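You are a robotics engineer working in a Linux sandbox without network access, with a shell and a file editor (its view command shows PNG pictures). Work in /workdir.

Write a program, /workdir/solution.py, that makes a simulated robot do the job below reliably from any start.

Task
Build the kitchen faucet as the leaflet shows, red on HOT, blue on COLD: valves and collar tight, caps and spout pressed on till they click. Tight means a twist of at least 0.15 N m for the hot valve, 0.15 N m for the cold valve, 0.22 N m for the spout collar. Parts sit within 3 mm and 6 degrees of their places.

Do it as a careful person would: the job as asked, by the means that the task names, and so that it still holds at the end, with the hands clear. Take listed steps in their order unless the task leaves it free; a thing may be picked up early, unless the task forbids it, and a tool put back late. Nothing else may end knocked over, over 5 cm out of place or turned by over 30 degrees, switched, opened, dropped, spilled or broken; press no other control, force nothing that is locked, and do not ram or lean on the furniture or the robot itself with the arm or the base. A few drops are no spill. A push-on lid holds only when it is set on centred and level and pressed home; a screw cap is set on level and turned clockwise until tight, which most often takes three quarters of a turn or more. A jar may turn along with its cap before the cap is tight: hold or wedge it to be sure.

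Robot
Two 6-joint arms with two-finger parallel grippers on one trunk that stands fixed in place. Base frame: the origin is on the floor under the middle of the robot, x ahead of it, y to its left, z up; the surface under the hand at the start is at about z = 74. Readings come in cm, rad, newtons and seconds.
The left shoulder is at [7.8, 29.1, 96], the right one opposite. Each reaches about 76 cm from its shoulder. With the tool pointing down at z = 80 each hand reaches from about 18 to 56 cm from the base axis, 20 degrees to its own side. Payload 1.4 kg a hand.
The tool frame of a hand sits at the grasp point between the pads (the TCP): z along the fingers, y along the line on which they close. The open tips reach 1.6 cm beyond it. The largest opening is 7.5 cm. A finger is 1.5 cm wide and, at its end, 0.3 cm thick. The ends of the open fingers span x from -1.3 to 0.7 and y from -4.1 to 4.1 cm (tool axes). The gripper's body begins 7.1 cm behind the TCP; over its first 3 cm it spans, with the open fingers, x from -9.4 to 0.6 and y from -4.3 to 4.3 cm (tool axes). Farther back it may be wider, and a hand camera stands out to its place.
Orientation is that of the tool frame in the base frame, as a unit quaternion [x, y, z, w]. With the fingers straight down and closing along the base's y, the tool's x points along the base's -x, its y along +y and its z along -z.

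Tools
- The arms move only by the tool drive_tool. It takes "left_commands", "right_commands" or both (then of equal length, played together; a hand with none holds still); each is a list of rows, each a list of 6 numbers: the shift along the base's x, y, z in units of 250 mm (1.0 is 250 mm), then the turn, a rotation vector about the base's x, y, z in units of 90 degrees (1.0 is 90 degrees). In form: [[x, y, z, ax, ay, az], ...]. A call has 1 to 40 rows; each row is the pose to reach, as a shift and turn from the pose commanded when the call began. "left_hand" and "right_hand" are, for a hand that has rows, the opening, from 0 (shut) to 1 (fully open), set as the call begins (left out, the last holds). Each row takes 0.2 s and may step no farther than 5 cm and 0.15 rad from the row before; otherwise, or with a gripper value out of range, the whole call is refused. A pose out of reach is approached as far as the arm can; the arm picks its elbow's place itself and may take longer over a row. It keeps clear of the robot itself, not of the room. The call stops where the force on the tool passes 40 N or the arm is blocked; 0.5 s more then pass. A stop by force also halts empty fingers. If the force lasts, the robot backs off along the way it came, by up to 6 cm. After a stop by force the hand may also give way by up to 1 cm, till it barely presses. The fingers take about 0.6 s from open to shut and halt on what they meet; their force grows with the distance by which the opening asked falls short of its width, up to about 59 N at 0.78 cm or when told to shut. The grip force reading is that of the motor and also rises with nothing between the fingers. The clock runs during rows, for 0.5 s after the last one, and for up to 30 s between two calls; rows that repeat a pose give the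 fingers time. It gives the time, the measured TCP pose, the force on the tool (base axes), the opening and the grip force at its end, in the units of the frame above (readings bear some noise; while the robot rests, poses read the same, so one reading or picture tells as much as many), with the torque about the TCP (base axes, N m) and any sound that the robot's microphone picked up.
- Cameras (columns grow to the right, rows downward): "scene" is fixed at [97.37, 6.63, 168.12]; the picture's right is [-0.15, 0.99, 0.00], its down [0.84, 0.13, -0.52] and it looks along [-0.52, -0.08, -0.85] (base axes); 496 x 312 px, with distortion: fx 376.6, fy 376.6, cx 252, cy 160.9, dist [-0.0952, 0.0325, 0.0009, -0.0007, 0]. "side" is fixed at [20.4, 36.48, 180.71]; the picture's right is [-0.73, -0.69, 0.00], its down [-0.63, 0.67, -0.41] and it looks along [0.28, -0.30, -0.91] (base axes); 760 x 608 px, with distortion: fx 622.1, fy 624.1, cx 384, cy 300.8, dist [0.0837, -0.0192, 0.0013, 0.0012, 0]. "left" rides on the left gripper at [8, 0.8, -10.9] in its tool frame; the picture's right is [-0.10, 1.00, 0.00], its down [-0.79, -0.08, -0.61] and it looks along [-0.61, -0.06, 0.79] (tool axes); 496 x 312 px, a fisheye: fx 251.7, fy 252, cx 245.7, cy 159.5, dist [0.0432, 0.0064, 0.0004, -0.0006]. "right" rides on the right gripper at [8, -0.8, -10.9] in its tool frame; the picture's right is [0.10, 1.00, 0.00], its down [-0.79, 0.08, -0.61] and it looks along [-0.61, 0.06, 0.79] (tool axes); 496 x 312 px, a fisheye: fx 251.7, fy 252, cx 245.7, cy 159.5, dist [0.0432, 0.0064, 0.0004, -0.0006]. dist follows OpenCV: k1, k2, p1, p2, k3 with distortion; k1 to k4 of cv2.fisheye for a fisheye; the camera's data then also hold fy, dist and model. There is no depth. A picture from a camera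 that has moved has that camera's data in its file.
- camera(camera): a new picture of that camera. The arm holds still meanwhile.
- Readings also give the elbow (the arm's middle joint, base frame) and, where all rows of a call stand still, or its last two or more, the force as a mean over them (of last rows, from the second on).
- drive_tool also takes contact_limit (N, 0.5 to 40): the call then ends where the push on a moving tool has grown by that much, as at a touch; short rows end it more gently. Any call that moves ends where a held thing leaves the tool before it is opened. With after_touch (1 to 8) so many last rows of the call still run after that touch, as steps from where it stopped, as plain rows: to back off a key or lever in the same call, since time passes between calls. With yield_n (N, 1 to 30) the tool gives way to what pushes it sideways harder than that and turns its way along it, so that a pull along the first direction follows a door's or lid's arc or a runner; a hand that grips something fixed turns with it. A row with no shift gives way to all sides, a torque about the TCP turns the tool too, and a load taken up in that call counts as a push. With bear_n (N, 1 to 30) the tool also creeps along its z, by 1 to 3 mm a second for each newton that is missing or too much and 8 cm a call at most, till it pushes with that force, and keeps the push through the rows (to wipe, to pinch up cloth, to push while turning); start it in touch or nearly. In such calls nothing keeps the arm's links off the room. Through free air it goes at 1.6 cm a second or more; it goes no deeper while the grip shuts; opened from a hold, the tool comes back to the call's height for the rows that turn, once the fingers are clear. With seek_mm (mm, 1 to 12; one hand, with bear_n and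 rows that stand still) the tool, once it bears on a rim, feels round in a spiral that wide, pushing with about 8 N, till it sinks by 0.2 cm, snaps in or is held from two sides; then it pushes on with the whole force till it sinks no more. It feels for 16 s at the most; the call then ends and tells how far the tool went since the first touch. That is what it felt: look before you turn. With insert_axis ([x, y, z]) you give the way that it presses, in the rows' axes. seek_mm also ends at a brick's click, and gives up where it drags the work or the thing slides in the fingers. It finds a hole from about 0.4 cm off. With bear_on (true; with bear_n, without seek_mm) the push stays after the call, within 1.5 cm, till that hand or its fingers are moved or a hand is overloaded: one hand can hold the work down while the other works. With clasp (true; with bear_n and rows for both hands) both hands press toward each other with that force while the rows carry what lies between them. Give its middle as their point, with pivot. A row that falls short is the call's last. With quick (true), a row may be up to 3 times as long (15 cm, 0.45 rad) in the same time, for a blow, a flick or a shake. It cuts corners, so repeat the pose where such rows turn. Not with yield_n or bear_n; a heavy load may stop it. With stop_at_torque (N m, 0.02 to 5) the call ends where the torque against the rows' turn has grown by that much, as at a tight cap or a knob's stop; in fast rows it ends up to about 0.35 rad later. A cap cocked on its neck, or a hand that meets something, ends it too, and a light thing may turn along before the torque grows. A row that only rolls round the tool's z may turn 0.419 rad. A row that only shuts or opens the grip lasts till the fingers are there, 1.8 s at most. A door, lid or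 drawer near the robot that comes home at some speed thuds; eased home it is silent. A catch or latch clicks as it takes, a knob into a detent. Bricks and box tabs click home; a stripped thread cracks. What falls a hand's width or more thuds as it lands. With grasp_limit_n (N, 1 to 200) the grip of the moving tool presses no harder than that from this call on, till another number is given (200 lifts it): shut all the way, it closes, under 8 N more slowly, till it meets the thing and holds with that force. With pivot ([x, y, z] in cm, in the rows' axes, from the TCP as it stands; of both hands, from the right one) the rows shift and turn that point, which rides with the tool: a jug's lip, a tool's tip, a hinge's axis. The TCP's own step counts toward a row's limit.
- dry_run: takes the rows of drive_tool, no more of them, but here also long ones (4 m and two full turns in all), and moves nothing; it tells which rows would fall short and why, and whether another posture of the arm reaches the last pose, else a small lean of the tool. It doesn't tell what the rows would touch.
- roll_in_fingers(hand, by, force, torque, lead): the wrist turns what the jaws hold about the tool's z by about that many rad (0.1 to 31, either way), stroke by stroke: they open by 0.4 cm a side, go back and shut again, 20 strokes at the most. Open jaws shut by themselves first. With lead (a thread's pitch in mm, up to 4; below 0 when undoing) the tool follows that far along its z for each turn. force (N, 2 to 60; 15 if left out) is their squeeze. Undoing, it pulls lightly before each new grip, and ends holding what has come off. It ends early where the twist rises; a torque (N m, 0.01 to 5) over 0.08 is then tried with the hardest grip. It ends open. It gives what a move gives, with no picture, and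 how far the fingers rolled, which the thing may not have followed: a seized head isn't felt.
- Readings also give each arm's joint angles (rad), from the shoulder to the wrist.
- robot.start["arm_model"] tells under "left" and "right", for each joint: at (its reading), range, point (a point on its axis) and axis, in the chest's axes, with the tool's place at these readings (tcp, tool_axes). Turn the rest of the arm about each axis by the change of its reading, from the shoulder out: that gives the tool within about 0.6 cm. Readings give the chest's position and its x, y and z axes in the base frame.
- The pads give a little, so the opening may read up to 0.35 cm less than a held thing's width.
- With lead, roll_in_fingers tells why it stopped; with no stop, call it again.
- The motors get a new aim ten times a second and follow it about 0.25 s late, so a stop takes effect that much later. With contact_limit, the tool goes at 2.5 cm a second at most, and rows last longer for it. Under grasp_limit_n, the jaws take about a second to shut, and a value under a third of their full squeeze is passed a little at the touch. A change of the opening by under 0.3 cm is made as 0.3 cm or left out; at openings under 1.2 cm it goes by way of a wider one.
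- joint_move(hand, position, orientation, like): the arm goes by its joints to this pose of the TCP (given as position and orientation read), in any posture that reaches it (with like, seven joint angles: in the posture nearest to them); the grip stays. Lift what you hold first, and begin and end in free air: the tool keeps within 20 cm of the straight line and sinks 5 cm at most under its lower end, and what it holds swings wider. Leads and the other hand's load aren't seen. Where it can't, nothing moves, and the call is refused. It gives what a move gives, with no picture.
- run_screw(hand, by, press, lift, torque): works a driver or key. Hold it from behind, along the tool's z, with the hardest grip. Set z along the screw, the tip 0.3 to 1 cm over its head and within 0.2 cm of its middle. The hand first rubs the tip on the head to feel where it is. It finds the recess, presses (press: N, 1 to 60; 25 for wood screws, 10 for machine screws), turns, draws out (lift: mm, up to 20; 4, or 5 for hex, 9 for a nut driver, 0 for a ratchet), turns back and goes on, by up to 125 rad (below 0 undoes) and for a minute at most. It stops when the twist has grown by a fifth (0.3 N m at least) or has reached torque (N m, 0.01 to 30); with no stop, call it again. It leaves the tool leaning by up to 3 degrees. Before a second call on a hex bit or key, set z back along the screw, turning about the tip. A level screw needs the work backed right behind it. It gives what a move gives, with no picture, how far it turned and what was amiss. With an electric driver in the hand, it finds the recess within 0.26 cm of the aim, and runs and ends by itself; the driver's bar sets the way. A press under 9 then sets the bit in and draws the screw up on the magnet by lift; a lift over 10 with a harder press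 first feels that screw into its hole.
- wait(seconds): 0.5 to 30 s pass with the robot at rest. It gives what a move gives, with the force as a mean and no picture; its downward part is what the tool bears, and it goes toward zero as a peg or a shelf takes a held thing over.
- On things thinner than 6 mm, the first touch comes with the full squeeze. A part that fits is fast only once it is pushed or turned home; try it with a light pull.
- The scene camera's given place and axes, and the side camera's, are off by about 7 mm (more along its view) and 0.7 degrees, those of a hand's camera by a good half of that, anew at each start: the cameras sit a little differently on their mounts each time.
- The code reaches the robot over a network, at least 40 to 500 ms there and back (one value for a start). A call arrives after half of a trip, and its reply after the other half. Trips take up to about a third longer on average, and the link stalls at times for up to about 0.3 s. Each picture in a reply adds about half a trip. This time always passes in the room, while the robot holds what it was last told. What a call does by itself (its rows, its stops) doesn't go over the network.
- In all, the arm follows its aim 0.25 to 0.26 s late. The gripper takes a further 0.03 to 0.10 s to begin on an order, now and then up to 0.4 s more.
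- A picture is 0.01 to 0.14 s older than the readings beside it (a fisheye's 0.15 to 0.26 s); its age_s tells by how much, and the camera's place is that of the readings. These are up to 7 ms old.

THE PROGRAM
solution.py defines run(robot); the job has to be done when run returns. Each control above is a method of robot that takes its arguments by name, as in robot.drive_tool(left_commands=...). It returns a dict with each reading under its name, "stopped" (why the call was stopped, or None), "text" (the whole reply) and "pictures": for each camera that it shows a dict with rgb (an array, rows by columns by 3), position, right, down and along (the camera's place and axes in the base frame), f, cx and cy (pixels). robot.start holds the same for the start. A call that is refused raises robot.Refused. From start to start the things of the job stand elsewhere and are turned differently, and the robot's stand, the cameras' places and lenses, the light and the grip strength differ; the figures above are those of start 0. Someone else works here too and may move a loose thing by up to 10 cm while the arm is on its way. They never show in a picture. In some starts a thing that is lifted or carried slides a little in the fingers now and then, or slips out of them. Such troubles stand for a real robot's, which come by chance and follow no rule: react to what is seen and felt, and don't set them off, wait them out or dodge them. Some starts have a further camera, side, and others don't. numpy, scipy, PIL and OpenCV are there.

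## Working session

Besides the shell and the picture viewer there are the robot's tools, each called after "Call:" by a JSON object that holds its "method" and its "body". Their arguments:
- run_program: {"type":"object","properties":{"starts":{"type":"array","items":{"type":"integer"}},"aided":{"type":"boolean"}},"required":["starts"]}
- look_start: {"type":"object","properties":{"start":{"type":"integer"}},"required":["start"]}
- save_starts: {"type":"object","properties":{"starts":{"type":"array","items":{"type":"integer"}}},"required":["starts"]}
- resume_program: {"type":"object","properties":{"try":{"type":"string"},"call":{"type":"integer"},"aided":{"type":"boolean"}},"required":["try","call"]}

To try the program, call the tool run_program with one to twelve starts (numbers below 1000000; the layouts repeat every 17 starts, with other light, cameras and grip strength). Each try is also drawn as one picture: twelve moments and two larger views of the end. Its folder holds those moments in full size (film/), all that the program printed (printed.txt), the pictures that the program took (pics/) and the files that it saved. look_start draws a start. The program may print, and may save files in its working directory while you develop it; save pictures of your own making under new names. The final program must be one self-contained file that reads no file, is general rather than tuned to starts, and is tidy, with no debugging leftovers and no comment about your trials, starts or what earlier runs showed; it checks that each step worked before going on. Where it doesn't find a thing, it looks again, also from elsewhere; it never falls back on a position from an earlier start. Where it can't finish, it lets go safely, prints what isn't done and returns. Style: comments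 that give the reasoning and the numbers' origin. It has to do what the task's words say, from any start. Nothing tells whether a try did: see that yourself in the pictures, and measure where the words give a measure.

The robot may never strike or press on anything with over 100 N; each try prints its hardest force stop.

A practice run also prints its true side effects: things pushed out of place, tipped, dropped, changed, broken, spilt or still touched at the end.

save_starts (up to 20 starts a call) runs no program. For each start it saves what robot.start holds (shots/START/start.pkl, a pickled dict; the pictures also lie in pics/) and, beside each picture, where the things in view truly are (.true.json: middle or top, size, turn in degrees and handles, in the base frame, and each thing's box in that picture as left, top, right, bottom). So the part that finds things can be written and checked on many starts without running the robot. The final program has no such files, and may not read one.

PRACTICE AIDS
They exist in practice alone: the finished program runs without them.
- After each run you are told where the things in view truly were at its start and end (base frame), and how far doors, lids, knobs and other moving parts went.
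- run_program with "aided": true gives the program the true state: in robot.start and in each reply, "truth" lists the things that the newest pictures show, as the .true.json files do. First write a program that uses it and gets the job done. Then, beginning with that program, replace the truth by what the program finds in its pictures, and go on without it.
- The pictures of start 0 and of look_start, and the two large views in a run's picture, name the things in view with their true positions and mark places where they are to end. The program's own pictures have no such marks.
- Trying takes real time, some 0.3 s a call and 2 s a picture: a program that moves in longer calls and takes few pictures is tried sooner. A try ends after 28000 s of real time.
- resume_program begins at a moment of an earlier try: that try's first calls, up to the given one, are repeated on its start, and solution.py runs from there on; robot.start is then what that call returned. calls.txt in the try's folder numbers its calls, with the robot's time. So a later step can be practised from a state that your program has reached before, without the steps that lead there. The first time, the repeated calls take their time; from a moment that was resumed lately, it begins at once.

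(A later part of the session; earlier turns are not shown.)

```bash
cd /workdir; cat src/65_grips.py src/70_crew.py
```

```text
# ------------------------------------------------------------------ ways to hold the parts

PAD = np.array([0.05, 0.0, 0.7])     # the point between the pads that is brought onto a part
TILT_STEP = math.radians(7.5)
TILTS = TILT_STEP * np.arange(-24, 24)


class Grip:
    """A place on a part for the pads, which close along its y on that width. Only a grip that
    builds is steady enough to put the part in; the others serve to move it on the table.
    tilts (rad) is the range in which the tool may lean, if the part's shape doesn't tell that,
    and offer how the part is held off line as it goes in."""

    def __init__(self, place, width, cost=0.0, builds=True, tilts=None, offer=np.eye(4)):
        self.place, self.width, self.cost, self.builds, self.tilts, self.offer = place, width, cost, builds, tilts, offer
        self.opening = min(width + 2.0, FULL_OPENING)
        self.tools = place @ pointing(0, TILTS) @ shift(*-PAD)


class Handling:
    """A kind's outline as an obstacle, its grips, and how many turns of it are alike to the hand."""

    def __init__(self, kind, grips, alike=24, solids=None):
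        radii, heights = np.hypot(*kind.body[:, :2].T), kind.body[:, 2]
        self.kind, self.grips = kind, grips
        self.solids = solids or [drum(np.eye(4), radii.max() + 0.1, 0, heights.max() + 0.1)]
        self.spins = spin(Z, np.arange(alike) * 2 * math.pi / alike)
        self.points = kind.body[np.unique(np.round(kind.body / 0.5), axis=0, return_index=True)[1]]
        # Let go at under half the lean at which it would topple, a standing part rocks back.
        self.lean = min(0.45 * math.atan2(radii[heights < 0.2].max(), heights.mean()), 3 * TILT_STEP)
        self.barred = {grip: self.barred_tilts(grip) for grip in grips}

    def barred_tilts(self, grip):
        """The tilts at which the shutting hand would meet a thicker piece of the part first."""
        if grip.tilts is not None:
            return (TILTS < grip.tilts[0]) | (TILTS > grip.tilts[1])
        return np.array([Fingers(grip.width + 0.3, tool).contains(self.points).any() for tool in grip.tools])

    def clear_way(self, tool):
        """How far a hand at this pose, in the part's frame, has to draw back to be clear of the part."""
        x, y, z = carry(inverse(tool), self.points).T
        return np.clip(TIP + 2.0 - z[(np.abs(y) < 4.5) & (x > -6) & (x < 2)].min(), 4.0, 9.0)


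def end_to_end(length, cost):
    return Grip(shift(z=length / 2) @ spin(X, math.pi / 2), length, cost, builds=False)


def on_arc(angle, turn):
    """A grip on the spout's arc, angle from its top toward the outlet. The farther it is from
    the foot, the more the push that seats the spout twists it in the fingers."""
    lever = ARC_RADIUS * (1 + math.sin(angle))
    return Grip(shift(-lever, 0, ARC_HEIGHT + ARC_RADIUS * math.cos(angle)) @ spin(Z, turn), 1.8, (lever / 9) ** 2)


def by_wall(side):
    """The soft seal only stays round if it is pinched by its wall, with one fingertip in its hole.
    It is offered to its post with its free side low and a little beyond, to hook in behind that."""
    return Grip(shift(0, 1.385 * side, 1.1), 0.63, tilts=(-0.01, 0.55), offer=shift(y=-0.25 * side) @ spin(X, 0.18 * side))


def valve_handling(kind):
    return Handling(kind, [Grip(shift(z=5.1), 0.7), Grip(shift(z=1.55), 2.9, 0.7, builds=False), end_to_end(6.7, 2.5)],
                    solids=[drum(np.eye(4), 1.5, 0, 3.7), drum(np.eye(4), 0.7, 3.7, 6.7)])


HANDLING = {each.kind: each for each in [
    Handling(WASHER, [Grip(shift(z=2.25), 0.54), Grip(shift(z=0.5), 1.84, 1.0, builds=False)]),
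    valve_handling(HOT_VALVE), valve_handling(COLD_VALVE),
    Handling(SHROUD, [Grip(shift(z=2.3), 4.2)]),
    Handling(HANDLE, [Grip(shift(z=0.8), 6.0), Grip(shift(z=0.8) @ spin(Z, math.pi / 4), 4.9, 1.5, builds=False)], alike=4),
    Handling(HOT_CAP, [Grip(shift(z=1.05), 1.94)]), Handling(COLD_CAP, [Grip(shift(z=1.05), 1.94)]),
    Handling(SEAL, [by_wall(-1), by_wall(1)]),
    Handling(COLLAR, [Grip(shift(z=3.3), 3.3), end_to_end(4.8, 1.5)]),
    Handling(SPOUT, [on_arc(angle, 0) for angle in (-0.6, -0.15, 0.35, 0.8)] + [on_arc(-0.6, math.pi)]
             + [Grip(shift(z=6.5) @ spin(Z, turn), 1.8, 1.5) for turn in (-math.pi / 2, math.pi / 2)], alike=1,
             solids=[drum(np.eye(4), 1.1, 0, 13), block(shift(-ARC_RADIUS), 6.4, 0.9, 13, 17.1),
                     drum(shift(-2 * ARC_RADIUS), 1.1, 8.7, 13)])]}


def solids_of(things):
    return [solid for thing in things for solid in placed(thing.pose, HANDLING[thing.shape].solids)]


def upright(pose):
    return abs(pose[2, 2]) > 0.8


# ------------------------------------------------------------------ choosing a way

class Move:
    """A part's way from one place to the next: the tool's poses where it takes it and lets go,
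    and the pose in which it then rests, which is None if that is its place in the faucet."""

    def __init__(self, cost=np.inf, arm=None, grip=None, pick=None, put=None, rest=None):
        self.cost, self.arm, self.grip, self.pick, self.put, self.rest = cost, arm, grip, pick, put, rest


class Planner:
    """Finds the next move that brings a part nearer to its goal.

    Where no grip suits both its place and the goal, the part is set down on the way: standing
    if that can be done, else lying but better turned. solids[arm] is what an arm must keep
    clear of, and shunned are tool poses at which something went wrong before."""

    RESTAGING = 1.5      # the cost of setting a part down and taking it anew

    def __init__(self, kind, scene, solids, shunned):
        self.kind, self.handling, self.scene, self.solids, self.shunned = kind, HANDLING[kind], scene, solids, shunned
        self.ways = [(arm, grip) for arm in solids for grip in self.handling.grips]

    def reaches(self, arm, grip, pose, wanted, askews=(0.0,), lift=3.0, on_ground=True):
        """For each wanted tilt of the grip: the least cost of having the hand on a part at this
        pose, and the tool's pose for it. A lying part may be taken askew; it swivels as the fingers shut."""
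        tools = pose @ self.handling.spins[:, None] @ (grip.tools if on_ground else grip.offer @ grip.tools)
        pads = carry(tools, [PAD])[..., 0, :]
        askew = np.reshape(askews, (-1, 1, 1))
        tools = shift(*np.moveaxis(pads, -1, 0)) @ spin(Z, askew) @ shift(*np.moveaxis(-pads, -1, 0)) @ tools
        costs = 3 * askew ** 2 + 4 * tools[..., 2, 1] ** 2
        able = wanted & (tools[..., 2, 2] < -0.35) & (np.abs(tools[..., 2, 1]) < 0.6)
        able[able] = arm.room(tools[able]) > 0.04
        some = tools[able]
        if on_ground:       # the fingertips stay 2 mm over it, so the pads may have to go higher on the part
            tips = carry(some, hand_shape(arm.side, grip.opening)[0][:, :3])
            rise = np.maximum((self.scene.ground(tips) + 0.2 - tips[..., 2]).max(-1, initial=0), 0)
            tools[able] = some = raised(some, rise)
            costs[able] += np.where(rise < 1.0, 3 * rise ** 2, np.inf)
        way = np.array([some, backed(some, 2.5), backed(some, 5.0), raised(some, lift)])
        costs[able] += np.array([1, 0.5, 0.3, 0.3]) @ strain(arm, way, grip.opening, self.solids[arm])
        costs[able] += 0.15 * solve_joints(arm.side, some)[0][:, 5] ** 2      # other things alike, the wrist stays straight
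        for bad in self.shunned:
            costs[able] += 3 * np.exp(-(angle_between(bad, some) / 0.4) ** 2 - ((place_of(some) - place_of(bad)) ** 2).sum(1) / 9)
        if len(askews) > 1:
            able &= costs < 12
            local = inverse(tools[able]) @ pose
            able[able] = ~np.any([Fingers(grip.opening - 0.4, shift(z=-back)).contains(carry(local, self.handling.points)).any(-1)
                                  for back in (0, 1.5, 3)], axis=0)
        costs = np.where(able, costs, np.inf).reshape(-1, len(TILTS))
        best = costs.argmin(0), np.arange(len(TILTS))
        return costs[best], tools.reshape(-1, len(TILTS), 4, 4)[best]

    def builds(self, goal, lift):
        """For each arm, grip and tilt, the move's end that puts the part in at the goal."""
        ends = {}
        for arm, grip in self.ways:
            costs, tools = self.reaches(arm, grip, goal, ~self.handling.barred[grip] & grip.builds, lift=lift, on_ground=False)
            # With the fingers nearly upright the push goes straight through the grip.
            ends[arm, grip] = [Move(cost + 2 * (tilt - 0.15) ** 2, put=tool) for cost, tilt, tool in zip(costs, TILTS, tools)]
        return ends

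    def best(self, pose, ends, askews=(0.0,)):
        """The cheapest move that begins with the part at this pose and has one of these ends."""
        moves = [Move()]
        for arm, grip in self.ways:
            onward = np.array([end.cost for end in ends[arm, grip]])
            costs, tools = self.reaches(arm, grip, pose, np.isfinite(onward), askews)
            k = np.argmin(costs + onward)
            end = ends[arm, grip][k]
            moves.append(Move(costs[k] + onward[k] + grip.cost, arm, grip, tools[k], end.put, end.rest))
        return min(moves, key=lambda move: move.cost)

    def widened(self, ends, rests, keep=True):
        """The ends that leave the part at one of the rests for a further move, and the given ones if kept."""
        wider = {way: [move if keep else Move() for move in moves] for way, moves in ends.items()}
        for rest in rests:
            onward = self.best(rest, ends).cost + self.RESTAGING
            most = int((self.handling.lean if upright(rest) else 3 * TILT_STEP) / TILT_STEP + 0.1)
            for arm, grip in self.ways if onward < 20 else []:
                free = ~self.handling.barred[grip]
                costs, tools = self.reaches(arm, grip, rest, free)
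                # Held at a neighbouring tilt, the part is let go leaning and drops into its rest.
                for k, lean in itertools.product(np.flatnonzero(costs < 20), range(-most, most + 1)):
                    held, cost = (k + lean) % len(TILTS), onward + costs[k] + 0.4 * lean ** 2
                    if free[held] and cost < wider[arm, grip][held].cost:
                        wider[arm, grip][held] = Move(cost, put=tools[k], rest=rest)
        return wider

    def plan(self, pose, goal, lift, spots, for_later=False):
        """The first move of the best way to the goal; for later, that one has to end on the table."""
        askews = (0.0,) if upright(pose) else np.radians([0, 15, -15, 30, -30])
        standing = [shift(*spot) for spot in spots if self.kind is not SPOUT]
        lying = [shift(*spot) @ spin(Z, yaw) @ rest for spot in spots[:4] for yaw in np.arange(8) * math.pi / 4
                 for rest in self.kind.rests if not upright(rest)]
        ends = self.builds(goal, lift)
        if for_later:
            return self.best(pose, self.widened(ends, standing, keep=False), askews)
        for rests, good_enough in (([], 2.5), (standing, 7.0), (lying, np.inf)):
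            ends = self.widened(ends, rests)
            move = self.best(pose, ends, askews)
            if move.cost < good_enough:
                break
        return move


def free_spots(scene, solids, count=9):
    """Places on the table, well apart, that have room round them and are handy for an arm or both."""
    places = carry(scene.faucet.pose, [(x, y, TABLE) for x in np.arange(-22, 20, 1.5) for y in np.arange(-42, 43, 1.5)])
    room = np.min([solid.gap(places + 1.0 * UP) for solid in solids], axis=0)
    spans = np.linalg.norm(places[:, None, :2] - [arm_base(side)[:2] for side in SIDES.values()], axis=-1)
    worth = np.minimum(room, 8) - 0.15 * np.abs(spans.min(1) - 34) - 0.1 * np.maximum(spans.max(1) - 45, 0).clip(0, 15)
    worth[(room < 4) | (places[:, 0] < 22)] = -np.inf
    spots = []
    while len(spots) < count and worth.max() > -np.inf:
        spots.append(places[worth.argmax()])
        worth[np.linalg.norm(places - spots[-1], axis=1) < 7] = -np.inf
    return spots


# ------------------------------------------------------------------ moving and looking

def parked(arm):
    """A pose high at the arm's own side, out of the other arm's way."""
    return shift(25.0, 33.0 * arm.side, 103.0) @ pointing(0, 0.15)


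class Crew:
    """Both arms in the room: it moves them clear of everything known, and looks with their cameras."""

    def __init__(self, robot):
        self.rig = Rig(robot)
        self.arms = [Arm(self.rig, name) for name in SIDES]
        self.scene = None
        self.unseen = []         # room to stay out of until it has been looked at

    def other(self, arm):
        return self.arms[arm is self.arms[0]]

    def things(self):
        """Everything that stands on the table or beside it."""
        if self.scene is None:
            return self.unseen + TRUNK
        return self.unseen + TRUNK + self.scene.fixtures() + solids_of(self.scene.loose + self.scene.built)

    def solids(self, arm, other_parked=False):
        other = self.other(arm)
        table = block(np.eye(4), 200, 200, 0, TABLE)
        held = [] if other.held is None else solids_of([other.holding()])
        return self.things() + [table] + held + arm_solids(other.side, parked(other) if other_parked else other.pose)

    def insist(self, arrived):
        if not arrived:
            raise Setback(self.rig.readings["stopped"] or "a pose was out of reach")

    def go(self, arm, goal, **how):
        load = None
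        if arm.held is not None:
            points = carry(arm.held.pose, HANDLING[arm.held.shape].points[::3])
            load = np.c_[points, np.full(len(points), 0.3)]
        poses, lack = route(arm, arm.pose, goal, self.solids(arm), load)
        if lack > 2.0:
            raise Setback("no clear way was found")
        if not arm.drive(poses, step=3.6, turn=0.14, rest=1, **how):
            reason = self.rig.readings["stopped"]
            arm.nudge(2.0 * UP, step=1.0)      # off whatever it has met
            raise Setback(reason or "a pose was out of reach")
        # In free air the hand rests near its aim, unless the robot has changed that after a stop.
        if distance(place_of(arm.aim), place_of(arm.read_pose())) > 0.55 and np.linalg.norm(arm.reading("force")) < 8:
            arm.aim = arm.read_pose()
            self.insist(arm.drive(goal))

    def park(self, arm):
        if distance(place_of(arm.pose), place_of(parked(arm))) > 5:
            self.go(arm, parked(arm))

    def look(self, arm):
        self.rig.call("wait", seconds=0.5)      # a picture is a quarter of a second old, and the arm lags as much
        return Picture(arm, self.rig.call("camera", camera=arm.name)["pictures"][arm.name])

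    def viewpoint_for(self, arm, points, slant, away, azimuth=0.0, unlike=(), hiding=(), solids=()):
        """The best tool pose to see these points from, and what speaks against it.

        slant, away and azimuth (counted from the arm's own direction to them) are wishes;
        the view should differ from those of the pictures in unlike."""
        target = np.mean(points, axis=0)
        turns, slants, aways = (v.ravel() for v in np.meshgrid(
            np.arange(-2.0, 2.01, 0.2), np.arange(0, 1.35, 0.11), away * np.array([0.85, 1, 1.25, 1.55])))
        tools = viewpoint(arm, target, heading(target - arm_base(arm.side)) + turns, slants, aways[:, None])
        eyes = place_of(tools @ arm.mount)
        costs = (slants - slant) ** 2 + 0.25 * (turns - azimuth) ** 2 + 4 * np.log(aways / away) ** 2
        for picture in unlike:
            costs += 2 * np.exp(-((unit(eyes - target) - unit(place_of(picture.pose) - target)) ** 2).sum(1) / 0.6 ** 2)
        costs += strain(arm, tools, arm.opening, self.solids(arm) + list(solids), 3.0)
        hiding = list(hiding) + ([] if self.scene is None else self.scene.hiding())
        best = np.argsort(costs)[:150]
        costs[best] += [5 * hidden(eye, points, hiding).mean() for eye in eyes[best]]
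        k = best[np.argmin(costs[best])]
        return tools[k], costs[k]

    def look_at(self, arm, points, slant, away, **wishes):
        """A picture of these points, or None if the arm finds no place to take it from."""
        tool, cost = self.viewpoint_for(arm, np.reshape(points, (-1, 3)), slant, away, **wishes)
        if cost > 12:
            return None
        self.go(arm, tool, **({} if arm.held else {"opening": FULL_OPENING}))
        return self.look(arm)

    def try_looks(self, arm, views):
        """Pictures for a list of look_at's arguments, leaving out those that can't be had."""
        self.park(self.other(arm))
        pictures = []
        for points, slant, away, wishes in views:
            try:
                pictures.append(self.look_at(arm, points, slant, away, **wishes))
            except Setback:
                continue
        return [picture for picture in pictures if picture is not None]

    # -------------------------------------------------------------- the first survey

    def survey(self):
        """Find the faucet, calibrate the arms on it, and find the fixtures and the parts."""
        # Until they are found, the spout (18 cm tall) and the wall at the left may be anywhere.
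        self.unseen = [block(shift(60.0), 42, 60, 0, 91), block(shift(y=66.0), 100, 20, 0, 200), block(shift(88.0), 20, 60, 0, 102)]
        pictures = []
        for away, slant in ((33, 0.0), (38, 0.4), (33, 0.8)):
            for arm in self.arms:
                places = [(24, 32), (42, 34), (60, 34), (62, 6), (44, 6), (25, 4)]
                mine = self.try_looks(arm, [((x, y * arm.side, TABLE), slant, away, {}) for x, y in places])
                find_fingertips(arm, mine)
                pictures += mine
            spotted = spot_faucet(pictures)
            fits = [fit for fit in (Thing(FAUCET, pose).fit(picture, 0.7, 0.05) for picture, pose in spotted) if fit.support > 0.45]
            if len({fit.picture.arm for fit in fits}) == len(self.arms):
                break
        else:
            raise Setback("the faucet wasn't found")
        self.scene = Scene(spotted[0][1])
        self.scene.faucet.fits = fits
        calibrate(self.scene.faucet)
        self.refine(pictures, (0.5,))

        # Views from all round make each joint's error show. The small parts are under 7 cm tall.
        self.unseen = [block(self.scene.faucet.pose, 40, 50, 0, 81)] + (
            self.unseen[:1] if self.scene.spout_board is None else [block(self.scene.spout_board, 11, 9, 0, 93)])
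        views = [(0, -1.2, 0.5, 27), (6, -0.6, 0.2, 24), (-6, 0, 0.8, 26), (8, 0, 0.3, 20),
                 (6, 0.6, 0.7, 22), (0, 1.2, 0.3, 26), (3, 0.9, 0.1, 22), (0, -0.3, 0.5, 21)]
        for arm in self.arms[::-1]:
            pictures += self.try_looks(arm, [(carry(self.scene.faucet.pose, (0, y * arm.side, 79)), slant, away,
                                              {"azimuth": azimuth * arm.side}) for y, azimuth, slant, away in views])
        self.refine(pictures, (0.4, 0.25, 0.15))
        self.scene.find_hot_side(pictures)
        self.scene.find_parts(pictures, self.scene.table_span())
        self.unseen = []
        if self.scene.missing():
            self.search(pictures)

    def refine(self, pictures, leeways):
        """Calibrate on the faucet anew, with each of these leeways (cm) for its fits, and find the fixtures."""
        faucet = self.scene.faucet
        for leeway in leeways:
            for picture in pictures:
                picture.reckon()
            fits = [faucet.fit(picture, leeway, leeway / 18) for picture in pictures]
            faucet.fits = [fit for fit in fits if fit.support > 0.45 and fit.count > 80]
            calibrate(faucet)
        for picture in pictures:
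            picture.reckon()
        self.scene.find_fixtures(pictures)

    # -------------------------------------------------------------- looking for parts

    def scan(self, places, pictures, away):
        """Add pictures until each of the places shows well in about two, or is found to be hidden."""
        def worth(picture):
            eye = place_of(picture.pose)
            seen = sample(picture.free, picture.project(places)) * self.scene.trust(eye, places)
            return seen * np.minimum((away / np.linalg.norm(places - eye, axis=1)) ** 3, 1)

        need = 1.5 - sum(worth(picture) for picture in pictures) + np.zeros(len(places))
        near = np.exp(-((places[:, None] - places) ** 2).sum(-1) / 10 ** 2)
        for arm in sorted(self.arms, key=lambda arm: arm.pose[2, 3]):
            mine = places[:, 1] * arm.side >= 0
            while (need[mine] > 0.3).any():
                k = np.argmax(near @ np.maximum(need, 0) * (need > 0.3) * mine)
                earlier = [picture for picture in pictures if worth(picture)[k] > 0.3]
                for picture in self.try_looks(arm, [(places[k], 0.3, 0.85 * away, {"unlike": earlier})]):
                    pictures.append(picture)
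                    need -= worth(picture)
                need -= 0.8 * near[k] ** 3

    def search(self, pictures, near=None, reach=14.0, away=30.0):
        """Look over the table, or only within reach of a place, for the parts that are missing."""
        scene = self.scene
        places = carry(scene.faucet.pose, [(x, y, TABLE) for x in np.arange(-25, 24, 4.0) for y in np.arange(-46, 47, 4.0)])
        places[:, 2] = scene.ground(places) + 0.8
        wanted = ~over(placed(scene.leaflet, [UNDER_LEAFLET]), places)
        span = scene.table_span()
        if near is not None:
            wanted &= np.linalg.norm(places[:, :2] - near[:2], axis=1) < reach
            span = near[:2] - reach - 4, near[:2] + reach + 4
        # A missing part may stand anywhere on the table, a lost one also where it was or 10 cm from there.
        self.unseen = [block(scene.faucet.pose, 40, 50, 0, 81)] + [
            drum(shift(*part.middle[:2]), part.shape.size + 10, 0, carry(part.pose, part.shape.body)[:, 2].max())
            for part in scene.lost]
        if SPOUT in scene.missing() and scene.spout_board is not None:
            self.unseen.append(block(scene.spout_board, 11, 9, 0, 93))
        try:
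            self.scan(places[wanted], pictures, away)
        finally:
            self.unseen = []
        if SPOUT in scene.missing():
            scene.find_spout_board(*scene.free_table(pictures))
        scene.find_parts(pictures, span)

    def inspect(self, part, arm):
        """The loose part as close pictures of this arm show it, and those pictures."""
        kind, pictures, scene = part.shape, [], self.scene
        points = carry(part.pose, HANDLING[kind].points[::len(HANDLING[kind].points) // 8])
        scene.loose.remove(part)
        others = list(scene.loose)
        scene.loose.append(part)
        for azimuth in (-0.5, 0.5, 0.0):
            wishes = {"azimuth": azimuth * arm.side, "unlike": pictures}
            pictures += self.try_looks(arm, [(points, 1.0 if kind is SPOUT else 0.45, 17 + 1.3 * kind.size, wishes)])
            if len(pictures) > 1:
                span = part.middle[:2] - kind.size - 4, part.middle[:2] + kind.size + 4
                found = [scene.examined(guess, pictures) for guess in [Thing(kind, part.pose)] + scene.guesses(pictures, [kind], span, 2)]
                seen = max(found, key=lambda seen: seen.rating * (not any(overlap(seen, other) for other in others + scene.built)))
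                if seen.rating > 0.65:
                    scene.loose[-1] = seen
                    return seen, pictures
        scene.lost.append(scene.loose.pop())
        raise Setback(f"the {kind.name} isn't where it was")
```

```bash
cd /workdir; cat src/75_hands.py src/80_fit_in.py
```

```text
# ------------------------------------------------------------------ taking and putting

class Hands(Crew):
    """Takes parts, sets them down and feels for what they meet."""

    def __init__(self, robot):
        super().__init__(robot)
        self.shunned = []        # tool poses at which a part couldn't be taken

    def approach(self, arm, goal):
        """Move gently to the goal; tells whether the hand got there without meeting anything."""
        for _ in range(5):       # friction can feign a touch, so go on while there is headway
            before = place_of(arm.pose)
            if arm.drive(goal, step=1.0, contact_limit=8) or distance(before, place_of(arm.pose)) < 0.15:
                break
        if distance(place_of(arm.pose), place_of(goal)) < 0.8 and arm.settle(goal, 0.1):
            return True
        self.relax(arm)
        return False

    def sink(self, arm, depth, push, steer=lambda: np.zeros(3), done=lambda: False):
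        """Lower the hand in steps of 2 mm by depth, or till it stalls and pushes with that force.

        steer() gives the sideways error to take out on the way."""
        heights, free = [arm.pose[2, 3]], []
        for _ in range(int(depth / 0.2 + push) + 8):
            left = depth - (heights[0] - heights[-1])
            stalled = len(heights) > 2 and heights[-3] - heights[-1] < 0.2
            if left < 0.05 or done() or (stalled and arm.reading("force")[2] - min(np.median(free), 8.0) > push):
                break
            self.insist(arm.nudge(0.6 * steer() - np.clip(left, 0.12, 0.2) * UP, rest=1))
            heights.append(arm.pose[2, 3])
            # While the hand keeps up with its steps, the force that is read is only the joints' friction.
            if len(free) < 2 or heights[-2] - heights[-1] > 0.12 and len(free) < 4:
                free.append(arm.reading("force")[2])

    def relax(self, arm):
        """Take the push off: the soft joints would spring as the fingers open."""
        self.insist(arm.drive(arm.pose))

    def take(self, move, part, pictures):
        """Pick the loose part up. The pictures are close ones of the same arm."""
        arm, grip, kind = move.arm, move.grip, part.shape
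        back = HANDLING[kind].clear_way(inverse(part.pose) @ move.pick)
        self.go(arm, backed(move.pick, back), opening=grip.opening)

        # A last look shows whether it is still there, and from where it counts most.
        last = self.look(arm)
        seen = self.scene.rested(part.located(pictures[-2:] + [last], spread_of(0.25, (0.02, 0.02, 0.06)), self.scene.hiding()))
        if any(fit.picture is last and fit.count > 25 and fit.support < 0.4 * kind.usual for fit in seen.fits):
            self.shunned.append(move.pick)
            raise Setback(f"the {kind.name} doesn't show where it should")
        tool = seen.pose @ inverse(part.pose) @ move.pick
        flat = np.ptp(carry(seen.pose, kind.body)[:, 2]) < 0.9
        if not self.approach(arm, raised(tool, 0.4 * flat)):
            self.shunned.append(move.pick)
            self.withdraw(arm, back)
            raise Setback(f"the fingers met something on their way to the {kind.name}")
        if flat:     # a flat thing is only caught with the fingertips right on the ground
            self.sink(arm, 1.2, 2.5, steer=lambda: (place_of(tool) - place_of(arm.pose)) * [1, 1, 0])
            self.relax(arm)
        arm.hold_still(6, opening=0.0)
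        if not max(grip.width - 0.75, EMPTY) < arm.width < grip.width + 0.35:
            self.shunned.append(move.pick)
            self.let_go(arm, grip.opening, back)
            raise Setback(f"the fingers didn't catch the {kind.name}")
        self.scene.loose.remove(part)
        pose = inverse(arm.pose) @ seen.pose
        if not kind.period and abs(pose[1, 2]) < 0.7:      # a round part is taken to lie with its y along the hand's
            pose = pose @ spin(Z, heading(pose[1]) - math.pi / 2)
        arm.held, arm.grip = Thing(kind, centred(pose, grip)), grip
        self.insist(arm.nudge((3.0 + 1.0 * (kind is SPOUT)) * UP, step=1.0))

    def withdraw(self, arm, way):
        """Draw the fingers back along their length, and a little upward."""
        self.insist(arm.drive(raised(backed(arm.pose, way), 0.6), step=1.5))

    def let_go(self, arm, opening, way):
        self.relax(arm)
        arm.hold_still(2, opening=opening)
        arm.held = None
        if arm.width < opening - 0.6:      # they have run into something, and would wedge against it
            arm.hold_still(1, opening=max(arm.width - 0.3, 0.0))
        self.withdraw(arm, way)

    def set_down(self, arm, put, rest=None):
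        """Leave the held part on the table, with the tool at about this pose, to be taken anew.

        Unless it is known in which rest it will end, it is looked for afterwards."""
        kind, opening = arm.held.shape, min(arm.width + 2.0, FULL_OPENING)
        lowest = carry(put @ arm.held.pose, kind.body)[:, 2].min() - 0.05
        above = raised(put, TABLE + 0.9 - lowest)
        self.go(arm, raised(above, 2.5))
        self.approach(arm, above)
        self.sink(arm, 2.0, 3.0)
        part, way = arm.holding(), HANDLING[kind].clear_way(inverse(arm.held.pose))
        if rest is not None:
            part.pose = turned_like(shift(*(part.middle - carry(rest, kind.middle))[:2]) @ rest, part.pose, 0.0)
        self.relax(arm)
        (self.scene.lost if rest is None else self.scene.loose).append(part)
        self.let_go(arm, opening, way)

    def lay_aside(self, arm):
        """Set the held part down on a free spot, turned about the vertical only."""
        part, puts = arm.holding(), []
        lowest = carry(part.pose, part.shape.body)[:, 2].min()
        tips = carry(arm.pose, hand_shape(arm.side, arm.width + 2.0)[0][:, :3])[:, 2].min()
        for spot, yaw in itertools.product(free_spots(self.scene, self.things()), np.radians(np.arange(-180, 180, 20))):
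            puts.append(shift(*spot) @ spin(Z, yaw) @ shift(*-part.middle[:2], -min(lowest, tips - 0.2)) @ arm.pose)
        puts = np.array(puts)
        self.park(self.other(arm))
        costs = strain(arm, np.array([puts, raised(puts, 3.5), backed(puts, 5.0)]), FULL_OPENING, self.solids(arm)).sum(0)
        costs += 0.03 * np.linalg.norm(place_of(puts) - place_of(arm.pose), axis=1) + 0.2 * angle_between(puts, arm.pose)
        self.set_down(arm, puts[costs.argmin()])


def centred(pose, grip):
    """A part's pose in the tool frame once the shutting fingers have centred it and, if it lay askew, squared it."""
    pad = carry(pose, place_of(grip.place))
    axis = pose[:3, 2] if abs(pose[1, 2]) < 0.7 else pose[:3, 2] * np.sign(pose[1, 2])
    square = unit(axis * ([1, 0, 1] if abs(pose[1, 2]) < 0.7 else [0, 1, 0]))
    return frame(pad * [1, 0, 1], np.cross(axis, square)) @ shift(*-pad) @ pose


# ------------------------------------------------------------------ the leaflet's steps

class Step:
    """One step of the leaflet. The heights are those of the part's foot: where it first can meet
    what it goes onto, below which it is surely on, where it is let go, and where it ends. side
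    is 1 for HOT, -1 for COLD. A part that clicks takes a push (N); one that screws, a twist (N m)."""

    def __init__(self, kind, side, entry, inside, release, seated, push=0.0, twist=0.0):
        self.kind, self.side, self.push, self.twist = kind, side, push, twist
        self.entry, self.inside, self.release, self.seated = entry, inside, release, seated
        self.name = {1: "hot ", 0: "", -1: "cold "}[side] + kind.name.split()[-1]
        # The handles have to stand square and the spout to face the front; the others may have any turn.
        self.period = kind.period if kind in (HANDLE, SPOUT) else 0.0


STEPS = (
    # The fingers can't open inside of the seat, so the washer falls its last 6 mm.
    [Step(WASHER, side, SEAT_TOP, 79.85, 79.4, 78.8) for side in (1, -1)]
    # A valve goes over the washer's stem, and its thread then draws it in by 5 mm.
    + [Step(kind, side, 81.6, 80.6, 80.0, 79.5, twist=0.15) for kind, side in ((HOT_VALVE, 1), (COLD_VALVE, -1))]
    + [Step(SHROUD, side, 81.9, 79.1, DECK_TOP, DECK_TOP) for side in (1, -1)]
    + [Step(HANDLE, side, 86.2, 84.1, 83.6, 83.6) for side in (1, -1)]
    + [Step(kind, side, 86.2, 86.1, 85.25, 85.25, push=20) for kind, side in ((HOT_CAP, 1), (COLD_CAP, -1))]
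    # The finger in the seal doesn't pass over the post, so the seal is let go at its top.
    + [Step(SEAL, 0, POST_TOP + 0.2, 81.0, 80.8, DECK_TOP), Step(COLLAR, 0, POST_TOP, 79.9, 79.4, 78.9, twist=0.22),
       Step(SPOUT, 0, 83.7, 83.0, 81.5, 81.5, push=28)])


def next_try(misses):
    """Where to try a part next, off the measured middle of its place: the likeliest spot that no miss rules out."""
    spots = np.array([(x, y, 0) for x in np.arange(-10, 11) for y in np.arange(-10, 11)]) * 0.05
    odds = np.exp(-0.5 * (spots ** 2).sum(1) / 0.17 ** 2)
    for miss in misses:
        odds *= 1 - 0.9 * np.exp(-0.5 * ((spots - miss) ** 2).sum(1) / 0.1 ** 2)
    return spots[odds.argmax()]


class Fitter(Hands):
    """Puts held parts into their places, and screws them tight."""

    def goal(self, step, height):
        return self.scene.front() @ shift(0, step.side * SEAT_Y, height)

    def approach_height(self, step):
        """From this height of its foot on, a part is well clear of what stands in its place."""
        tops = [solid.pose[2, 3] + solid.half[2] for solid in solids_of(self.scene.built)
                if over([solid], place_of(self.goal(step, 0))[None])[0]]
        return max(tops + [step.entry]) + 2.3

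    def over_goal(self, arm, step, height):
        """The tool pose that has the held part in line with its place, its foot at this height."""
        return turned_like(self.goal(step, height), arm.holding().pose, step.period) @ arm.grip.offer @ inverse(arm.held.pose)

    def sideways(self, arm, step):
        """How far the held part's foot is off the axis of its place."""
        return (place_of(arm.holding().pose @ inverse(arm.grip.offer)) - place_of(self.goal(step, 0))) * [1, 1, 0]

    # -------------------------------------------------------------- measuring at the faucet

    def anchored(self, picture, step, others):
        """The picture with its place taken from the faucet in it, which is surer than the arm's readings."""
        fit = Fit(self.scene.whole(), picture, shift(*place_of(self.goal(step, step.entry))), spread_of(0.25, 0.01), others)
        if fit.support > 0.3 and fit.count > 40:
            picture.put(self.scene.faucet.pose @ inverse(fit.pose) @ picture.pose, 0.03)
        return picture

    def post_watcher(self, arm, step, unlike=()):
        """Bring the other hand to where it sees the place of the arm's part from the side, if it can.

        A part swings about the line on which the fingers close, so it shows best along that."""
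        watcher, put = self.other(arm), self.over_goal(arm, step, step.release)
        points = carry(self.goal(step, step.entry), [(x, y, z) for x in (-0.7, 0.7) for y in (-0.7, 0.7) for z in (0.1, 1.2)])
        azimuth = wrap(heading(put[:, 1]) - heading(points[0] - arm_base(watcher.side)), math.pi)
        hands = [arm.pose, put, raised(backed(put, HANDLING[step.kind].clear_way(inverse(arm.held.pose))), 0.6)]
        pose, cost = self.viewpoint_for(watcher, points, 1.0, 21.0, azimuth, unlike,
                                        hiding=[Fingers(arm.width, self.over_goal(arm, step, step.entry + 0.6))],
                                        solids=[solid for hand in hands for solid in arm_solids(arm.side, hand)])
        if cost < 12:
            with contextlib.suppress(Setback):
                self.go(watcher, pose, opening=FULL_OPENING)

    def measure(self, arm, step, may_have_slid=False, twice=False):
        """See where the held part is: from its own hand and from the other, which may take two views."""
        pictures = [self.look(arm), self.look(self.other(arm))]
        if twice:
            self.post_watcher(arm, step, pictures[1:])
            pictures.append(self.look(self.other(arm)))
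        held, fingers = arm.holding(), Fingers(arm.width, arm.pose)
        pictures = [self.anchored(picture, step, [held, fingers]) for picture in pictures]
        # The fingers fix it along their y; across that it may have slid or swung.
        pivot, others = arm.pose @ shift(*PAD), [self.scene.whole(), fingers]
        seen = held.located(pictures, spread_of((0.2, 0.15, 0.2), (0.012, 0.025, 0.02)), others, pivot)
        if may_have_slid:
            slid = held.located(pictures, spread_of((0.5, 0.15, 0.5), (0.03, 0.2, 0.1)), others, pivot)
            seen = slid if slid.support > 1.12 * seen.support else seen
        if seen.support < 0.35 * step.kind.usual:
            raise Setback(f"the {step.kind.name} can't be made out in the hand")
        arm.held = Thing(step.kind, inverse(arm.pose) @ seen.pose)
        return distance(place_of(seen.pose), place_of(held.pose)) + 3 * angle_between(seen.pose, turned_like(held.pose, seen.pose, step.period))

    # -------------------------------------------------------------- putting in

    def line_up(self, arm, step, twice):
        """Bring the held part to just over its place, measuring till that changes nothing much."""
        self.measure(arm, step, may_have_slid=True, twice=twice)
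        for _ in range(3):
            self.insist(arm.drive([self.over_goal(arm, step, height) for height in (arm.holding().pose[2, 3], step.entry + 0.6)], step=0.8))
            if self.measure(arm, step, twice=twice) < 0.25:
                break

    def insert(self, arm, step, put):
        """Lower the held part into its place, press it home if it has to click, and let go."""
        self.go(arm, raised(put, self.approach_height(step) - step.release))
        self.post_watcher(arm, step)
        misses = []
        while len(misses) < 12:
            if len(misses) % 3 == 0:
                self.line_up(arm, step, twice=bool(misses) or step.kind is SPOUT)
            aim, clicks, entered = next_try(misses), self.rig.clicks, []
            arm.settle(shift(*aim) @ self.over_goal(arm, step, step.entry + 0.6))

            def steer():     # once it has entered, the part is guided by what it goes onto
                if arm.holding().pose[2, 3] < step.entry - 0.1:
                    return np.zeros(3)
                entered.append(self.sideways(arm, step))
                return aim - entered[-1]

            def clicked():
                return self.rig.clicks > clicks

            depth = arm.holding().pose[2, 3] - step.release + 0.7 * (step.kind is not WASHER)
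            if step.kind is WASHER:
                depth = min(depth, carry(arm.pose, hand_shape(arm.side, arm.width)[0][:, :3])[:, 2].min() - SEAT_TOP - 0.3)
            self.sink(arm, depth, 4.0, steer, clicked)
            if step.push and arm.holding().pose[2, 3] < step.inside:
                self.sink(arm, 2.0, step.push, done=clicked)
            if clicked() if step.push else arm.holding().pose[2, 3] < step.inside:
                return
            misses.append(entered[-1] if entered else aim)
            self.relax(arm)
            self.insist(arm.nudge((step.entry + 0.7 - arm.holding().pose[2, 3]) * UP, step=0.5))
        self.insist(arm.nudge((self.approach_height(step) - step.entry) * UP, step=1.0))
        raise Setback(f"the {step.name} doesn't go in")

    def slip_on(self, arm):
        """Draw the seal's pinched side out over the post's edge, till its free side bears on the post."""
        outward = unit(arm.pose[:3, 1] * [1, 1, 0]) * np.sign(arm.grip.place[1, 3])
        self.relax(arm)
        arm.settle(shift(*(0.55 * outward + 0.1 * UP)) @ arm.pose, 0.1)

    def ease_down(self, step, seal):
        """Free a seal that hangs cocked on its post: one fingertip wipes its high side off the
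        top, then both push it down, astride the post. Returns the arm that has done it."""
        high, opening = -unit(seal.pose[:3, 2] * [1, 1, 0]), 2.4
        azimuths, tilts = np.meshgrid(np.radians(np.arange(-180, 180, 10)), np.arange(0, 0.8, 0.08))
        tools = self.goal(step, POST_TOP + 0.25) @ pointing(azimuths.ravel(), tilts.ravel()) @ shift(-0.55, 0, -TIP)
        costs = np.array([strain(arm, raised(tools, 1.0), opening, self.solids(arm, other_parked=True))
                          + strain(arm, np.array([raised(tools, -1.5), raised(tools, 4.0)]), opening, []).sum(0)
                          + 3 * tilts.ravel() ** 2 - 6 * (tools[:, :3, 1] @ high) ** 2 for arm in self.arms])
        which, k = np.unravel_index(costs.argmin(), costs.shape)
        arm, astride = self.arms[which], tools[k]
        start = astride @ shift(y=-1.5 * np.sign(astride[:3, 1] @ high))
        self.park(self.other(arm))
        self.go(arm, raised(start, 3.0), opening=opening)
        self.approach(arm, start)
        self.approach(arm, astride)
        self.sink(arm, 1.8, 8.0, lambda: (place_of(astride) - place_of(arm.pose)) * [1, 1, 0])
        self.insist(arm.drive([arm.pose, raised(astride, 1.0), raised(astride, 4.0)], step=1.0))
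        arm.hold_still(1, opening=FULL_OPENING)
        return arm

    def check(self, arm, step, goal, guesses):
        """Look at the part that the arm has just let go of, which is to be at goal and may be at one
        of the guesses. Returns it as it is seen, and whether it sits in its place."""
        in_place = Thing(WASHER_STEM if step.kind is WASHER else step.kind, goal.pose)
        pictures, others = [self.look(arm), self.look(self.other(arm))], [Fingers(arm.width, arm.pose)]
        for last in (False, True):
            pictures = [self.anchored(picture, step, others + [goal]) for picture in pictures]
            others = others + [self.scene.whole()]
            seated = in_place.located(pictures, spread_of(0.1, 0.03), others)
            astray = max((Thing(step.kind, guess).located(pictures, spread_of(0.4, 0.15), others) for guess in guesses),
                         key=lambda part: part.support)
            seen = astray if astray.support > 1.2 * seated.support else seated
            seen.rating = seen.support / step.kind.usual
            # The task allows 3 mm and 6 degrees.
            askew = angle_between(seen.pose, turned_like(goal.pose, seen.pose, step.period))
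            sits = seen.rating > 0.5 and distance(seen.middle, goal.middle) < 0.35 and askew < (0.1 if step.period else 0.2)
            if sits or last:
                return seen, sits
            self.unseen = solids_of([goal] + [Thing(step.kind, guess) for guess in guesses])
            pictures, others = self.try_looks(arm, [(goal.middle, 0.5, 17 + step.kind.size, {"azimuth": a}) for a in (-0.6, 0.6)]), []
            self.unseen = []

    # -------------------------------------------------------------- screwing

    def strokes(self, centre, opening):
        """The arm, the tool's tilt, and the first azimuth and the sweep of the longest stroke that is clear."""
        best = (-np.inf,)
        azimuths, tilts = np.radians(np.arange(-180, 181, 10)), np.arange(0.1, 0.95, 0.08)
        for arm in self.arms:
            tools = centre @ pointing(azimuths[None], tilts[:, None] + 0 * azimuths) @ shift(*-PAD)
            costs = (strain(arm, tools, opening, self.solids(arm, other_parked=True))
                     + strain(arm, raised(tools, -0.4), opening, []) + strain(arm, raised(tools, 7), opening, []))
            for (k, tilt), sixths in itertools.product(enumerate(tilts), (1, 2, 3)):
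                worst = np.lib.stride_tricks.sliding_window_view(costs[k], 6 * sixths + 1).max(1)
                worth = 0.6 * sixths - worst.min() - 3 * (tilt - 0.26) ** 2
                if worth > best[0]:
                    best = worth, arm, tilt, azimuths[worst.argmin() + 6 * sixths], sixths * math.pi / 3
        if best[0] < -10:
            raise Setback("there is no room for the hand to turn")
        return best[1:]

    def screw(self, step, part):
        """Turn the part clockwise, stroke by stroke, till it takes well over the twist that is asked."""
        height, width = (81.8, 2.9) if step.kind is not COLLAR else (82.4, 3.3)
        centre, opening = self.goal(step, height), width + 1.5
        arm, tilt, first, sweep = self.strokes(centre, opening)

        def tools(start, end, press=0.0):
            azimuths = np.linspace(start, end, 2 + int(abs(end - start) / 0.11))[1:]
            return raised(centre, -press) @ pointing(azimuths, tilt) @ shift(*-PAD)

        def azimuth():
            return first + wrap(heading((inverse(centre) @ arm.pose)[:, 1]) - math.pi / 2 - first + sweep / 2) - sweep / 2

        self.park(self.other(arm))
        start = tools(first, first)[-1]
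        self.go(arm, raised(start, 7.0), opening=opening)
        turned, idle, tight = 0.0, [], False
        there = self.approach(arm, start)
        while there and not tight and turned < 5 * 2 * math.pi:        # three turns are usual
            arm.hold_still(1, opening=0.0)
            there = width - 0.7 < arm.width < width + 0.4
            for _ in range(12 * there):
                # The thread only takes under a light push, which the soft joints give for 3.5 mm.
                if arm.drive(tools(azimuth(), first - sweep, 0.35), stop_at_torque=0.35):
                    idle.append(arm.reading("ft_torque")[2])
                    break
                tight = self.holds_twist(arm, centre, np.median(idle or [0.1]) + step.twist + 0.2)
                if tight or azimuth() < first - sweep + 0.05:
                    break
            turned += first - azimuth()
            part.pose = self.goal(step, step.seated if tight else step.release) @ spin(Z, azimuth() + math.pi / 2)
            self.relax(arm)
            arm.hold_still(1, opening=opening)
            if there and not tight:
                self.insist(arm.drive(tools(azimuth(), first), turn=0.14))
                arm.settle(start, 0.12)
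        self.insist(arm.nudge(7.0 * UP))
        if not tight:
            raise Setback(f"the {step.name} doesn't get tight")

    def holds_twist(self, arm, centre, twist):
        """Turn on by small steps; tells whether the twist then rises to this and stays."""
        twists = []
        for _ in range(8):
            self.insist(arm.drive(centre @ spin(Z, -0.04) @ inverse(centre) @ arm.to_true(arm.aim), rest=3))
            twists.append(arm.reading("ft_torque")[2])
            if len(twists) > 1 and min(twists[-2:]) > twist:
                return True
            if len(twists) > 2 and twists[-1] < twists[-3] + 0.1 and twists[-1] < twist:
                break
        return False
```

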